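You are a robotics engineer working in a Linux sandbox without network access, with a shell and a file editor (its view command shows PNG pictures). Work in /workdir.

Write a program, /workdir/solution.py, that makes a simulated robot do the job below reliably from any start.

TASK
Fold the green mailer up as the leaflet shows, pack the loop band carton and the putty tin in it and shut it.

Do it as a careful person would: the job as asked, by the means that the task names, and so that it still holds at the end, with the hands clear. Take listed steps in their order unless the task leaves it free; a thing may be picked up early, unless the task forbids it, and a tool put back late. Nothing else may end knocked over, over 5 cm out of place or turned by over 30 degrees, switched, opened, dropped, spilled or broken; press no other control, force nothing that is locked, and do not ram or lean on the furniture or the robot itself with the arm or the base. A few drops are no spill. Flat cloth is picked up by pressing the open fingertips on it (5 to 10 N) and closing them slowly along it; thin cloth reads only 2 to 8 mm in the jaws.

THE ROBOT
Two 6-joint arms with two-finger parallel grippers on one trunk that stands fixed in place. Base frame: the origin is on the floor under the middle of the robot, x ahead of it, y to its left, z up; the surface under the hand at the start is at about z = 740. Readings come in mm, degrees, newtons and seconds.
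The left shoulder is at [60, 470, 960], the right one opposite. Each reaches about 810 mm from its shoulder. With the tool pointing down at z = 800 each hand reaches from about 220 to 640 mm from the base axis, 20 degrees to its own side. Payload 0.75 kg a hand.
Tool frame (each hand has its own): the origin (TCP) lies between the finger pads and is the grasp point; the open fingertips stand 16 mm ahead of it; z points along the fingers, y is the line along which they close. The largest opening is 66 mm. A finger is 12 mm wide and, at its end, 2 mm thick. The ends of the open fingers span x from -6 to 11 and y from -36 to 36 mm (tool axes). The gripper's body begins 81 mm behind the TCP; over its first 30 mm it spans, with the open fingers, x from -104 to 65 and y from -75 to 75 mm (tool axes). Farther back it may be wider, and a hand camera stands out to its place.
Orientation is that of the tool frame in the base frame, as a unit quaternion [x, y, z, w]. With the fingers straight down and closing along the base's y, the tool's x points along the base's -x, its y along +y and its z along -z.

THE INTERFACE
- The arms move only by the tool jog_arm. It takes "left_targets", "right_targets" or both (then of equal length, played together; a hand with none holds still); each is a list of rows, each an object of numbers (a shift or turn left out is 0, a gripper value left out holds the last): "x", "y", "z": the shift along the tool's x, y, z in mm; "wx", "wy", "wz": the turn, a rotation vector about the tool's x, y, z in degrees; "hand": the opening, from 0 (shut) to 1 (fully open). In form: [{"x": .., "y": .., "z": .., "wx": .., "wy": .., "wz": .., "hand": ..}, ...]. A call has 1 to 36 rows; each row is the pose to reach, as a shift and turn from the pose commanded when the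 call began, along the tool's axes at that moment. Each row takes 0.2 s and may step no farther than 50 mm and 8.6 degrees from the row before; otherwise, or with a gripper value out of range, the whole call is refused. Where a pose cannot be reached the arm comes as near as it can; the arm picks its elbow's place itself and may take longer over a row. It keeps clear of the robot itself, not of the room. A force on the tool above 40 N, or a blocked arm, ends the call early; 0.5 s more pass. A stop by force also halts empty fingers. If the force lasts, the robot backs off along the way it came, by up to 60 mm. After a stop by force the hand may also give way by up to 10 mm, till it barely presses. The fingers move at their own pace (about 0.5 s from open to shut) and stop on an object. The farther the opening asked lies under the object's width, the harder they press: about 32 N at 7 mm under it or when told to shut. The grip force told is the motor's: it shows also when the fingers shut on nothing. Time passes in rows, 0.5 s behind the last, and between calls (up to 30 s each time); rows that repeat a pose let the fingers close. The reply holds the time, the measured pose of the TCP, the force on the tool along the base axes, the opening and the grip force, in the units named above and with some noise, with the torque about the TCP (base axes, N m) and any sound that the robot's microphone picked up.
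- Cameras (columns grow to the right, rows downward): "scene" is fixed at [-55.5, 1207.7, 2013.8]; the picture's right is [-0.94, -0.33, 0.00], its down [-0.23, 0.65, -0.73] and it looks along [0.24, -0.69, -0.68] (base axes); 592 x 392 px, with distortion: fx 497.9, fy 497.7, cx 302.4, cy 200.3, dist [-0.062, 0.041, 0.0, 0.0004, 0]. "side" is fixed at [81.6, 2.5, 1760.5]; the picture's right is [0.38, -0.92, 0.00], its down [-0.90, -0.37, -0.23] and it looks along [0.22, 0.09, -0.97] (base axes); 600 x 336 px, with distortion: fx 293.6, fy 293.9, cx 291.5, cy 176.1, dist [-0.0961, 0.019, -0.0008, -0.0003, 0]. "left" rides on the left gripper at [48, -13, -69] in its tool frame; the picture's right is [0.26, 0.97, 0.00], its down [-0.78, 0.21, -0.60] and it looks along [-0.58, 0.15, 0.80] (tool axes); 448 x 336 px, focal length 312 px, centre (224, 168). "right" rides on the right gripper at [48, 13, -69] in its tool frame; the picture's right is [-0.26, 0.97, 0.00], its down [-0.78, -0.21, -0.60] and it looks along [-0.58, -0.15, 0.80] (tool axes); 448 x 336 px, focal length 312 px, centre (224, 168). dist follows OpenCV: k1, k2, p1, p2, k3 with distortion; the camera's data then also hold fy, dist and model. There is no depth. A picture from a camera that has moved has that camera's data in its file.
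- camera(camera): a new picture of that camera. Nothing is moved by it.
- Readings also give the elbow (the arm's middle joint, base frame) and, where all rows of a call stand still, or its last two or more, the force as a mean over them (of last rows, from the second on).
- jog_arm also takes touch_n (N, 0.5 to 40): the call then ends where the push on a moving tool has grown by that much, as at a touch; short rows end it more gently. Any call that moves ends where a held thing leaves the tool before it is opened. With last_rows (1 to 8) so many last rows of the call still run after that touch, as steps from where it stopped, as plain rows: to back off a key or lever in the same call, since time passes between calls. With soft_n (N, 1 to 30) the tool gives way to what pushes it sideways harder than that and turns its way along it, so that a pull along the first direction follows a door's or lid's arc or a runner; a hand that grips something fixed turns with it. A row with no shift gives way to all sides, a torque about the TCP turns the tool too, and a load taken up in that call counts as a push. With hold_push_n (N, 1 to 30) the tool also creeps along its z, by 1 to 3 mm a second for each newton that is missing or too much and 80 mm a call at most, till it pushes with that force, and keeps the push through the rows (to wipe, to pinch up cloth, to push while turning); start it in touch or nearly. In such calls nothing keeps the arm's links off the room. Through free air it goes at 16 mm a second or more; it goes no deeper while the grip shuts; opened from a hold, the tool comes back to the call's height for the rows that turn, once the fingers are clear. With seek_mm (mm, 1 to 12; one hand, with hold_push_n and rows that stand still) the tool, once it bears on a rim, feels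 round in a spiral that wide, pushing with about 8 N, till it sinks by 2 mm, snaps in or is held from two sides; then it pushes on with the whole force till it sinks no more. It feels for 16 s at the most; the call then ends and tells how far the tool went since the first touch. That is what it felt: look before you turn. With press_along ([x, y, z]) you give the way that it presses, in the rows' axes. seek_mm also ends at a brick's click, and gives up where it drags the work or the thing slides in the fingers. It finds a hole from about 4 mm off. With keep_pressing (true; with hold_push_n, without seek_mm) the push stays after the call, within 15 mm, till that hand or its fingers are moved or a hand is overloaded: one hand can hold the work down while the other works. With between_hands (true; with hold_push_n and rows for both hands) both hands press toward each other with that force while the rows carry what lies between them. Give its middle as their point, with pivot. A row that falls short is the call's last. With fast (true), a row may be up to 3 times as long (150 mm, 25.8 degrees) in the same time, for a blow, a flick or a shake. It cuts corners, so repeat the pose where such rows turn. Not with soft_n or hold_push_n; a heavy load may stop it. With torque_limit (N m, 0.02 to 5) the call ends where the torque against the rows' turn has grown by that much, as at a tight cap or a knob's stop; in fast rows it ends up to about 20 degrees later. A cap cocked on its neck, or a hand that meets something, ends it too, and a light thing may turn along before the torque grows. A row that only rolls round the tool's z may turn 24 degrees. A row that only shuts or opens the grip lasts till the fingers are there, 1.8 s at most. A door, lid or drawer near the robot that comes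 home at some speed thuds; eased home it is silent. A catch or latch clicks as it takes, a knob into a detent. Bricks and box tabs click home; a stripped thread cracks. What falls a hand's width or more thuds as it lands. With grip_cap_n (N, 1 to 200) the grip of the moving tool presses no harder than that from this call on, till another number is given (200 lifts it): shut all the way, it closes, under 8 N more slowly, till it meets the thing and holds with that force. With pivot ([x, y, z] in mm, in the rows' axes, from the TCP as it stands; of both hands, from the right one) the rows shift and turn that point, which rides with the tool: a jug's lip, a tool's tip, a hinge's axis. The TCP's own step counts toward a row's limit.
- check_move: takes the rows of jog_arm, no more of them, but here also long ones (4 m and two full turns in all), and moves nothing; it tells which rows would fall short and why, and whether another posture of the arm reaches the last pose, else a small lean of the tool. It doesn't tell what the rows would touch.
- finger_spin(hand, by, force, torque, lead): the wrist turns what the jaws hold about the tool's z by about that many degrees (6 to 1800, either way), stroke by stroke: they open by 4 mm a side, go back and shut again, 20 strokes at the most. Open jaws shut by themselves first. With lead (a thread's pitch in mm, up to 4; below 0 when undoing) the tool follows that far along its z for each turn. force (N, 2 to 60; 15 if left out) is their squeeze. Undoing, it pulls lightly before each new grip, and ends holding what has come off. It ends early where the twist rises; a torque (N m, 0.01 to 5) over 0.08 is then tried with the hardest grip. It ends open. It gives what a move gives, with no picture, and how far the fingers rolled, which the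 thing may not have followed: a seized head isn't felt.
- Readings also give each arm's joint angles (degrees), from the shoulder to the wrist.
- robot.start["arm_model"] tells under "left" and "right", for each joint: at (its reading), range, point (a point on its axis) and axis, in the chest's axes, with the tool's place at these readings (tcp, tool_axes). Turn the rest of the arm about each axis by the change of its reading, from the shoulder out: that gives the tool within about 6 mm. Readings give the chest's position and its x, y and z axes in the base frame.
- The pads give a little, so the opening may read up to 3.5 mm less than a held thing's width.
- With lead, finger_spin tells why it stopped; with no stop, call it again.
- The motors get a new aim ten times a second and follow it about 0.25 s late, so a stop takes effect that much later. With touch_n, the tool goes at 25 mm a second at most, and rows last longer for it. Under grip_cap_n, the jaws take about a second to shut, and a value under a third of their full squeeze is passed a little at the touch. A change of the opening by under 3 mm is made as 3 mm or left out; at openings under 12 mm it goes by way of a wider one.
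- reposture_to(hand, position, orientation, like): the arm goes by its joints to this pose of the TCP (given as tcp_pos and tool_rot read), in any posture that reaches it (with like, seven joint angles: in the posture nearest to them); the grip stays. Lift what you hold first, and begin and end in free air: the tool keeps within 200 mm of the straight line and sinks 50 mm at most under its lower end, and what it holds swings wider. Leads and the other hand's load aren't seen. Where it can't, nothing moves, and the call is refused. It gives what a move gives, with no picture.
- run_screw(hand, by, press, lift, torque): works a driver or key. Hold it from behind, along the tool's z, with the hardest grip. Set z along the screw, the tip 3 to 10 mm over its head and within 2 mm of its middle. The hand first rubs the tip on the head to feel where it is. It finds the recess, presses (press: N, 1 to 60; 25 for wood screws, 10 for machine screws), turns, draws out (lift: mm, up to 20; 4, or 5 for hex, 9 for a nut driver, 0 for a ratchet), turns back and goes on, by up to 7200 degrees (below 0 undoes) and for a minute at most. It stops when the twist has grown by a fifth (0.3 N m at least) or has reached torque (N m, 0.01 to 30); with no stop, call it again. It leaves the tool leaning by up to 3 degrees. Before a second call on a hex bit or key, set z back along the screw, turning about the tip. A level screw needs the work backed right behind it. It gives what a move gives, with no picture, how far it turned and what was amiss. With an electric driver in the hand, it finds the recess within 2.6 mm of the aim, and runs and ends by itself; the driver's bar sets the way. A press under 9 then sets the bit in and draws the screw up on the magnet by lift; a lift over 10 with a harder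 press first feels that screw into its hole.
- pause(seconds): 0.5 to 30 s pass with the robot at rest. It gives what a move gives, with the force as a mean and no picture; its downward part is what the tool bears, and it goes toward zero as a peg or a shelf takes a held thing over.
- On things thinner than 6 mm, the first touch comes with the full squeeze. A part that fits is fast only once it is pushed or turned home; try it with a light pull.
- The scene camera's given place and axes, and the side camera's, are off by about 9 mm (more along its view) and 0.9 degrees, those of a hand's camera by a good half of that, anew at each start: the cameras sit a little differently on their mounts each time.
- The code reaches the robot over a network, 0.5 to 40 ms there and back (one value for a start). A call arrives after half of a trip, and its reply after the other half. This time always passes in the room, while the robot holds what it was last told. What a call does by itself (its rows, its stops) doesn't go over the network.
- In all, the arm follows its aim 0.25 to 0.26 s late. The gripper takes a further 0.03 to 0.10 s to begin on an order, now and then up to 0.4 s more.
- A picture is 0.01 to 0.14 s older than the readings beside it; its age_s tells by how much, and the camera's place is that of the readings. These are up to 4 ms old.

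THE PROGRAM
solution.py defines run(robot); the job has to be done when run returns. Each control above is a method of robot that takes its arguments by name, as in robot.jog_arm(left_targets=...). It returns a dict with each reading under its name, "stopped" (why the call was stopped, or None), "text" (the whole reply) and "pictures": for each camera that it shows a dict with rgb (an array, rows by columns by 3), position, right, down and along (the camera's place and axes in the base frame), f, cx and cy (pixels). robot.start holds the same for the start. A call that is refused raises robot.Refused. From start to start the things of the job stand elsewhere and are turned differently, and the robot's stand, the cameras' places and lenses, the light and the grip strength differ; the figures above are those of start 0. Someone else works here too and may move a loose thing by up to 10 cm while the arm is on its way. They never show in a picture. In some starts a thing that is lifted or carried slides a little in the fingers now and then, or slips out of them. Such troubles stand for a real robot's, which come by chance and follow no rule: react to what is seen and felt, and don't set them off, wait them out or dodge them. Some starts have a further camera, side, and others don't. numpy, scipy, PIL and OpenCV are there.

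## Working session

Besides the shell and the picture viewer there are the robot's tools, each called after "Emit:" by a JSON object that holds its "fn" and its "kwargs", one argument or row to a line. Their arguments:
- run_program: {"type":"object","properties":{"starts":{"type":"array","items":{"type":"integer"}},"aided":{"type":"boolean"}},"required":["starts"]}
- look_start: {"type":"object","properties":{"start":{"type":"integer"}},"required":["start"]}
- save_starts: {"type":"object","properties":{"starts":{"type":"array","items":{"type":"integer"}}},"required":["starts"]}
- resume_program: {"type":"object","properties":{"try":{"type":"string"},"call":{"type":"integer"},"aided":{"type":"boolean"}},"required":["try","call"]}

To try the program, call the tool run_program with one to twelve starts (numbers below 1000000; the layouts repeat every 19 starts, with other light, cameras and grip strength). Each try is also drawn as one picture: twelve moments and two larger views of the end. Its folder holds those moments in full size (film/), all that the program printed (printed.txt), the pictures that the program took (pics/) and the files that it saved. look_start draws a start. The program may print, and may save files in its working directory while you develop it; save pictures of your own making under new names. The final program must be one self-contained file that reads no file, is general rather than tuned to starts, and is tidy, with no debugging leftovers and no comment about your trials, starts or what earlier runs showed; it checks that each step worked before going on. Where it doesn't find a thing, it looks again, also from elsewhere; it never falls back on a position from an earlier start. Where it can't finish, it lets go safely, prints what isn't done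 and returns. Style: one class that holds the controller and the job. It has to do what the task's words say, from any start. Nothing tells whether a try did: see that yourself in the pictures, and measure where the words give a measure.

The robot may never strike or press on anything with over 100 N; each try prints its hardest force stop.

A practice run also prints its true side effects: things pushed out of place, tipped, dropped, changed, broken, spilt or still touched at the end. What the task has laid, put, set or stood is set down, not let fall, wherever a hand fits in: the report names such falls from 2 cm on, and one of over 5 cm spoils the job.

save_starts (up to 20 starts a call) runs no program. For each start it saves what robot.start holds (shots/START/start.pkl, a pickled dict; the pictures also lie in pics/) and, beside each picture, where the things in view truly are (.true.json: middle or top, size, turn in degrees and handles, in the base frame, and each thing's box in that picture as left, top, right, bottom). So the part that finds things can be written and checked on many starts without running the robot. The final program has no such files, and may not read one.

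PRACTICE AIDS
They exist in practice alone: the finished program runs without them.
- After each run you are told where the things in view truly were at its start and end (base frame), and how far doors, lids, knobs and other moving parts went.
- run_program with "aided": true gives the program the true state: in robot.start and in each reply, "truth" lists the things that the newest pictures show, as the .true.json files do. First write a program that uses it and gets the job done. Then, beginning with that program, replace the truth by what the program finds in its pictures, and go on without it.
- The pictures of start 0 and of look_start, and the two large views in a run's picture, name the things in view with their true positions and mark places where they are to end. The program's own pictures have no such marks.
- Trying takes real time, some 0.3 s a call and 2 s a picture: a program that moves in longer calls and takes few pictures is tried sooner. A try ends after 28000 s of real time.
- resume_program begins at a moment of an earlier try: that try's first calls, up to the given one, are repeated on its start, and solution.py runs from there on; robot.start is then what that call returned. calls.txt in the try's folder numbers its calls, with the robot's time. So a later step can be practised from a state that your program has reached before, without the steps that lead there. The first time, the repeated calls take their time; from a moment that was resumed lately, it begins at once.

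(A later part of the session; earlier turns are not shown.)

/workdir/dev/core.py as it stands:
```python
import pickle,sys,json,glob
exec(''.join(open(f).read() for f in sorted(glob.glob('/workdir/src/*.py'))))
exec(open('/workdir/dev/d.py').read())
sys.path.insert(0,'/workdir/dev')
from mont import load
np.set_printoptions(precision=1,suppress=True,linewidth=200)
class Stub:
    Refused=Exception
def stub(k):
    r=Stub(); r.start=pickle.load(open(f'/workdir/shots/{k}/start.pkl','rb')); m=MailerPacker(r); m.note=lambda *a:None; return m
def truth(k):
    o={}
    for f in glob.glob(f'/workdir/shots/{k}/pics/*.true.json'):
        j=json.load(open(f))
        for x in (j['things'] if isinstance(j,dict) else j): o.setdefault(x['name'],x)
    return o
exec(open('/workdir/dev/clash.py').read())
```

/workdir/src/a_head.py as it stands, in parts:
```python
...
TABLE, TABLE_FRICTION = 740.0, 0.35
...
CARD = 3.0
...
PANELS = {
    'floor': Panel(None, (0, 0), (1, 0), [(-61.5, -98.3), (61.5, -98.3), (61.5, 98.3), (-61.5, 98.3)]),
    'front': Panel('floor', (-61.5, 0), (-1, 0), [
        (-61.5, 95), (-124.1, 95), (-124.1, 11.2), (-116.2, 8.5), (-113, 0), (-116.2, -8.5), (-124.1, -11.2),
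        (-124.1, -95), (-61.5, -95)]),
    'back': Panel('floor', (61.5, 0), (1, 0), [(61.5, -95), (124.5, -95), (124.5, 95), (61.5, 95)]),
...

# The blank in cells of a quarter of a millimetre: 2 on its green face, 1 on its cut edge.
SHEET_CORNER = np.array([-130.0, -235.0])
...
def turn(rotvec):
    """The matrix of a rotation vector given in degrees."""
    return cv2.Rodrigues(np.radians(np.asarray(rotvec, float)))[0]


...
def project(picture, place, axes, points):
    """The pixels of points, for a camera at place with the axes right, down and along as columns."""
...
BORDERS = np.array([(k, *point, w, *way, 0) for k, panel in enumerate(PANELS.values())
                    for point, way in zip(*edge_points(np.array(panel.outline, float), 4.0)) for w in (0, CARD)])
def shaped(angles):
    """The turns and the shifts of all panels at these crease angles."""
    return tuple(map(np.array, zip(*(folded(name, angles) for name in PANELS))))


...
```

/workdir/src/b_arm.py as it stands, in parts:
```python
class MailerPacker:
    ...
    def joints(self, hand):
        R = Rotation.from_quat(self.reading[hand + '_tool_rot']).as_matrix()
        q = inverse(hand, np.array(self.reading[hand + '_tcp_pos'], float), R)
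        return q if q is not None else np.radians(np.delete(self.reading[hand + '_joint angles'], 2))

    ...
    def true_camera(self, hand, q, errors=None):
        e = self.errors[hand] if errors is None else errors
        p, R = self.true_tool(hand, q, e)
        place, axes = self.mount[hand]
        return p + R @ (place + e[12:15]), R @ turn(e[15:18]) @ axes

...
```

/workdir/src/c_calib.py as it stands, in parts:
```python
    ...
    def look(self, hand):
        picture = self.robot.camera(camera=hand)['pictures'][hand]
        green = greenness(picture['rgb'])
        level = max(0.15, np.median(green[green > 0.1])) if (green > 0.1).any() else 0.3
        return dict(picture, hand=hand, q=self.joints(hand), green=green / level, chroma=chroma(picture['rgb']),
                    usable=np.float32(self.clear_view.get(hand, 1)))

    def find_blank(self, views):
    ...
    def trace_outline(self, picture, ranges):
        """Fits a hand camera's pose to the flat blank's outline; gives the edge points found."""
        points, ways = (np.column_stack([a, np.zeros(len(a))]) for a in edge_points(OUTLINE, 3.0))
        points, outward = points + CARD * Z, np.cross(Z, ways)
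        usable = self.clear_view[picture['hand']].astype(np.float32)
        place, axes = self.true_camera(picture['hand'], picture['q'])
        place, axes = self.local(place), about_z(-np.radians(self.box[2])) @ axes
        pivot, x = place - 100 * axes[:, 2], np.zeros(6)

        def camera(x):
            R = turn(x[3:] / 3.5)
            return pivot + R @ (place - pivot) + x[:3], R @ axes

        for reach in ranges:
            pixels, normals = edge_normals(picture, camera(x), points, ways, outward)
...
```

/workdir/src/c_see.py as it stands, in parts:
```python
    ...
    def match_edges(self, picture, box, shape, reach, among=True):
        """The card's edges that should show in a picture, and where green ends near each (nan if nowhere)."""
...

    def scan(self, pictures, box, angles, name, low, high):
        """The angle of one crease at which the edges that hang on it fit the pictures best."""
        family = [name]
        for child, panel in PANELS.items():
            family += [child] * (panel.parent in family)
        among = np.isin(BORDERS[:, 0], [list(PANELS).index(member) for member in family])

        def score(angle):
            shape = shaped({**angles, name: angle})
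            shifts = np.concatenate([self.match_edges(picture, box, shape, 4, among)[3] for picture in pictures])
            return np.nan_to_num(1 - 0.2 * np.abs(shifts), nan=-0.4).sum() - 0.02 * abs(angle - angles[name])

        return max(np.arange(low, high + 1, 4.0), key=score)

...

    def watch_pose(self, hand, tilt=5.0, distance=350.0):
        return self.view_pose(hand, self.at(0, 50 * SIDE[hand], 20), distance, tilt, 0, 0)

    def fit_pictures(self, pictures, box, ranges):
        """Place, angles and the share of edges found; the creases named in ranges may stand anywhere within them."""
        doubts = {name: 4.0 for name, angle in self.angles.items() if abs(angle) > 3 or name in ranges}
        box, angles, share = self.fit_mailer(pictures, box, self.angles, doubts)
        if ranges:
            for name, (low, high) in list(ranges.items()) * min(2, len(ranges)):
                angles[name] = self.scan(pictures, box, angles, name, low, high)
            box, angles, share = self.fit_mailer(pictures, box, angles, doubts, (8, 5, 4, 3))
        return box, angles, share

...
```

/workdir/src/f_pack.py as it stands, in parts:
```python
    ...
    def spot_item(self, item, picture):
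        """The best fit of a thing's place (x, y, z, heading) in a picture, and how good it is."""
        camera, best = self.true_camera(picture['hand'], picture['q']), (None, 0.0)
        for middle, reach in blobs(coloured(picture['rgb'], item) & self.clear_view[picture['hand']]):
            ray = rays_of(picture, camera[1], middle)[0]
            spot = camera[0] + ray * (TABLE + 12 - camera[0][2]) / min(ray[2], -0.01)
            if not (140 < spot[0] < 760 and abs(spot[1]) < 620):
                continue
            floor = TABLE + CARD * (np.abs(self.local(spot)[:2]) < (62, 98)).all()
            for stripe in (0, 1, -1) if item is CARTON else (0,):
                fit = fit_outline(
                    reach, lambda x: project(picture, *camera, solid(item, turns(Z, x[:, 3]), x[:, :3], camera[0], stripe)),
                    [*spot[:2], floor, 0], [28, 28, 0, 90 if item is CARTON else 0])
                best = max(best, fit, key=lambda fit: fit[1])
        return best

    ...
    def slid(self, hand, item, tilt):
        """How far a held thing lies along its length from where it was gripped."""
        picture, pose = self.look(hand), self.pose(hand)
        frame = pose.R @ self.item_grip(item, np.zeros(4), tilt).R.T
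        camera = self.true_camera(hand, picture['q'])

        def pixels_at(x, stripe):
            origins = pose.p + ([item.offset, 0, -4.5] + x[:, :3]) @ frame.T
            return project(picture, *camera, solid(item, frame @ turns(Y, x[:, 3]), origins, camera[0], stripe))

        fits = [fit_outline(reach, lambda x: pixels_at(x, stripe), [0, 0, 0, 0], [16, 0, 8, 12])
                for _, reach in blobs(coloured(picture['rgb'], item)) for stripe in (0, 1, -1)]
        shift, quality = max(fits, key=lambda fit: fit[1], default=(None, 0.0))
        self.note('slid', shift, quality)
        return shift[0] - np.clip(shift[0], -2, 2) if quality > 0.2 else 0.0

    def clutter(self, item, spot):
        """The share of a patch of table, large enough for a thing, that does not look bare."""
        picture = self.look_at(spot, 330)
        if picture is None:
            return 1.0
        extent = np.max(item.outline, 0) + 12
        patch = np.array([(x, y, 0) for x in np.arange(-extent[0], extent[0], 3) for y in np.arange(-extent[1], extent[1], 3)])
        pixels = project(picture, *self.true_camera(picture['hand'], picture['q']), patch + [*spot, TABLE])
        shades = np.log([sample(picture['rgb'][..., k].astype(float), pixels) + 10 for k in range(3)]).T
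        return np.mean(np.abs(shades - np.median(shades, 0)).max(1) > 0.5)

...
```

```bash
cd /workdir; python3 - <<'EOF'
s=open('src/c_see.py').read()
i=s.index('    def scan('); j=s.index('    def watch_pose')
s=s[:i]+'''    def cover(self, pictures, box, shape):
        """How much more green than other things the mailer's silhouette covers, in cells of three by three pixels."""
        corners = np.einsum('nij,nj->ni', shape[0][CORNER_PANELS], CORNERS) + shape[1][CORNER_PANELS]
        corners, total = corners @ turn(box[2] * Z).T + [*box[:2], TABLE], 0.0
        for picture in pictures:
            cells = np.int32(np.clip(project(picture, *picture['camera'], corners) - 1, -3000, 3000) * 8 / 3)
            mask = np.zeros(picture['votes'].shape, np.uint8)
            for outline in np.split(cells, np.flatnonzero(np.diff(CORNER_PANELS)) + 1):
                cv2.fillPoly(mask, [outline], 1, shift=3)
            total += (mask * picture['votes']).sum()
        return total

    def scan(self, pictures, box, angles, name, low, high):
        """The angle of one crease at which the panels that hang on it fit the pictures best."""
        family = [name]
        for child, panel in PANELS.items():
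            family += [child] * (panel.parent in family)
        among = np.isin(BORDERS[:, 0], [list(PANELS).index(member) for member in family])

        def score(angle):
            shape = shaped({**angles, name: angle})
            shifts = np.concatenate([self.match_edges(picture, box, shape, 4, among)[3] for picture in pictures])
            return (np.nan_to_num(1 - 0.2 * np.abs(shifts), nan=-0.4).sum() + 0.3 * self.cover(pictures, box, shape)
                    - 0.02 * abs(angle - angles[name]))

        return max(np.arange(low, high + 1, 4.0), key=score)

    def search_mailer(self, pictures, box, angles):
        """The place, within reach of a shove from box, at which the mailer's silhouette fits best."""
        shape = shaped(angles)
        for span, count in ((120, 9), (30, 5), (12, 5), (5, 3)):
            steps = np.stack(np.meshgrid(*[np.linspace(-span, span, count)] * 3), -1).reshape(-1, 3) * [1, 1, 0.4]
            box = max(box + steps, key=lambda place: self.cover(pictures, place, shape))
        return box

'''+s[j:]
s=s.replace("""        place, axes = self.true_camera(picture['hand'], picture['q'])
        back =""","""        place, axes = picture['camera']
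        back =""")
s=s.replace("if abs(angle) > 3 or name in ranges}","if abs(angle) > 3 or name in ranges\n                  or self.angles.get(PANELS[name].parent, 0) > 30}")
open('src/c_see.py','w').write(s)
s=open('src/c_calib.py').read()
s=s.replace('''        return dict(picture, hand=hand, q=self.joints(hand), green=green / level, chroma=chroma(picture['rgb']),
                    usable=np.float32(self.clear_view.get(hand, 1)))
''','''        q, usable = self.joints(hand), np.float32(self.clear_view.get(hand, 1))
        votes = (np.where(green > 0.4 * level, 1, -1) * usable)[1::3, 1::3]
        return dict(picture, hand=hand, q=q, camera=self.true_camera(hand, q), green=green / level,
                    chroma=chroma(picture['rgb']), usable=usable, votes=votes)
''')
open('src/c_calib.py','w').write(s)
s=open('src/a_head.py').read()
s=s.replace("# The blank in cells","CORNERS = np.array([(*corner, CARD / 2) for panel in PANELS.values() for corner in panel.outline])\nCORNER_PANELS = np.array([k for k, panel in enumerate(PANELS.values()) for _ in panel.outline])\n\n# The blank in cells")
open('src/a_head.py','w').write(s)
s=open('src/f_pack.py').read()
s=s.replace("camera, best = self.true_camera(picture['hand'], picture['q']), (None, 0.0)","camera, best = picture['camera'], (None, 0.0)").replace("        camera = self.true_camera(hand, picture['q'])\n","        camera = picture['camera']\n").replace("*self.true_camera(picture['hand'], picture['q'])","*picture['camera']")
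open('src/f_pack.py','w').write(s)
EOF
python3 dev/vt.py
```

```text
40:16 (46, 47) d [ 4.6  4.3 -0.1] sh 0.75 FW=4(0) BW=1(0) LFE=-1(0) LBE=-0(0) RFE=-3(0) RBE=-0(0) 3.3s
40:16 (77, 78) d [4.4 4.4 0.3] sh 0.82 FW=1(0) BW=81(83) LFE=0(0) LBE=-1(-1) RFE=2(1) RBE=-2(-1) 3.8s
40:16 (111, 112) d [5.3 4.  0.2] sh 0.93 FW=34(34) BW=76(77) LFE=-0(0) LBE=-1(-1) RFE=-0(-0) RBE=-1(-1) 3.0s
41:16 (46, 47) d [5.1 3.8 0.2] sh 0.74 FW=5(0) BW=1(0) LFE=105(0) LBE=-0(0) RFE=-4(0) RBE=-0(0) 3.4s
41:16 (84, 85) d [ 4.7  4.3 -0. ] sh 0.81 FW=-1(0) BW=93(84) LFE=3(1) LBE=-54(-40) RFE=2(1) RBE=-41(-40) 3.7s
41:16 (122, 123) d [5.3 4.4 0.2] sh 0.91 FW=74(75) BW=91(91) LFE=-13(-13) LBE=-54(-40) RFE=-13(-13) RBE=-46(-39) 3.7s
42:16 (124, 125) d [4.7 4.4 0.2] sh 0.93 FW=75(75) BW=90(88) LFE=-13(-13) LBE=-54(90) RFE=-13(-13) RBE=-46(90) 3.4s
42:16 (145, 146) d [ 5.8  3.8 -0. ] sh 0.91 FW=87(88) BW=87(88) LFE=87(84) LBE=-43(-41) RFE=-13(-13) RBE=-42(-39) 3.6s
42:16 (166, 167) d [ 4.7  4.1 -0.2] sh 0.91 FW=86(86) BW=85(86) LFE=86(84) LBE=-46(-41) RFE=86(85) RBE=-45(-40) 4.1s
44:16 (181, 182) d [ 5.5  4.5 -0.1] sh 0.89 FW=88(88) BW=87(88) LFE=86(84) LBE=90(89) RFE=86(85) RBE=-45(-40) 4.1s
45:16 (173, 174) d [ 4.9  3.9 -0. ] sh 0.89 FW=87(87) BW=87(88) LFE=86(84) LBE=90(89) RFE=87(85) RBE=-44(90) 3.9s
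49:16 (250, 251) d [5.7 4.3 0.5] sh 0.84  0.9s
49:16 (282, 283) d [ 6.   5.4 -0.5] sh 0.74  0.9s
41:16 (46, 47) d [5.2 3.8 0.2] sh 0.71  0.2s
41:16 (84, 85) d [ 4.6  4.3 -0. ] sh 0.80 BW=93(84) 0.3s
41:16 (122, 123) d [5.4 4.4 0.2] sh 0.93  0.8s
51:16 (333, 334) d [-0.5  5.   0.3] sh 0.75 FW=97(91) L=80(75) TF=56(56) 1.9s
52:16 (337, 338) d [ 5.6  2.6 -0.2] sh 0.78 L=90(70) TF=86(103) 1.9s
53:16 (332, 333) d [6.3 5.1 0.3] sh 0.84 L=88(91) TF=87(88) 3.9s
```

```bash
cd /workdir; ls; ls dev src; wc -l src/*.py dev/d.py dev/h.py
```

```text
__pycache__
dev
pics
runs
shots
solution.py
src
start0
dev:
a.png
all_scene.png
all_side.png
b.png
clash.py
common.py
core.py
d.py
dry.py
e1.py
e10.py
e11.py
e12.py
e13.py
e14.py
e15.py
e16.py
e17.py
e18.py
e19.py
e2.py
e20.py
e21.py
e22.py
e23.py
e24.py
e25.py
e26.py
e27.py
e28.py
e29.py
e3.py
e30.py
e31.py
e32.py
e33.py
e34.py
e35.py
e4.py
e5.py
e6.py
e7.py
e8.py
e9.py
fake.py
fing1.py
fing2.py
fit1.py
fit10.py
fit2.py
fit3.py
fit4.py
fit5.py
fit6.py
fit7.py
fit8.py
fit9.py
flat.pkl
flat2.pkl
free_left.png
free_right.png
geo1.py
h.py
half.npy
it.py
kin.py
last.sh
lib.py
mk.sh
mk2.sh
mont.py
mosaic.png
mounts.pkl
plat.py
poses.pkl
rd.py
rect.py
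t1.py
t2.py
t3.py
t4.py
t5.py
t6.py
t7.py
t8.py
t9.py
tq.py
tq2.py
tr.py
v1.py
v2.py
vis0.py
vt.py

src:
a_head.py
b_arm.py
c_calib.py
c_see.py
d_fold.py
e_shut.py
f_pack.py
  348 src/a_head.py
  198 src/b_arm.py
  176 src/c_calib.py
  134 src/c_see.py
  311 src/d_fold.py
   86 src/e_shut.py
  197 src/f_pack.py
   62 dev/d.py
   33 dev/h.py
 1545 total
```

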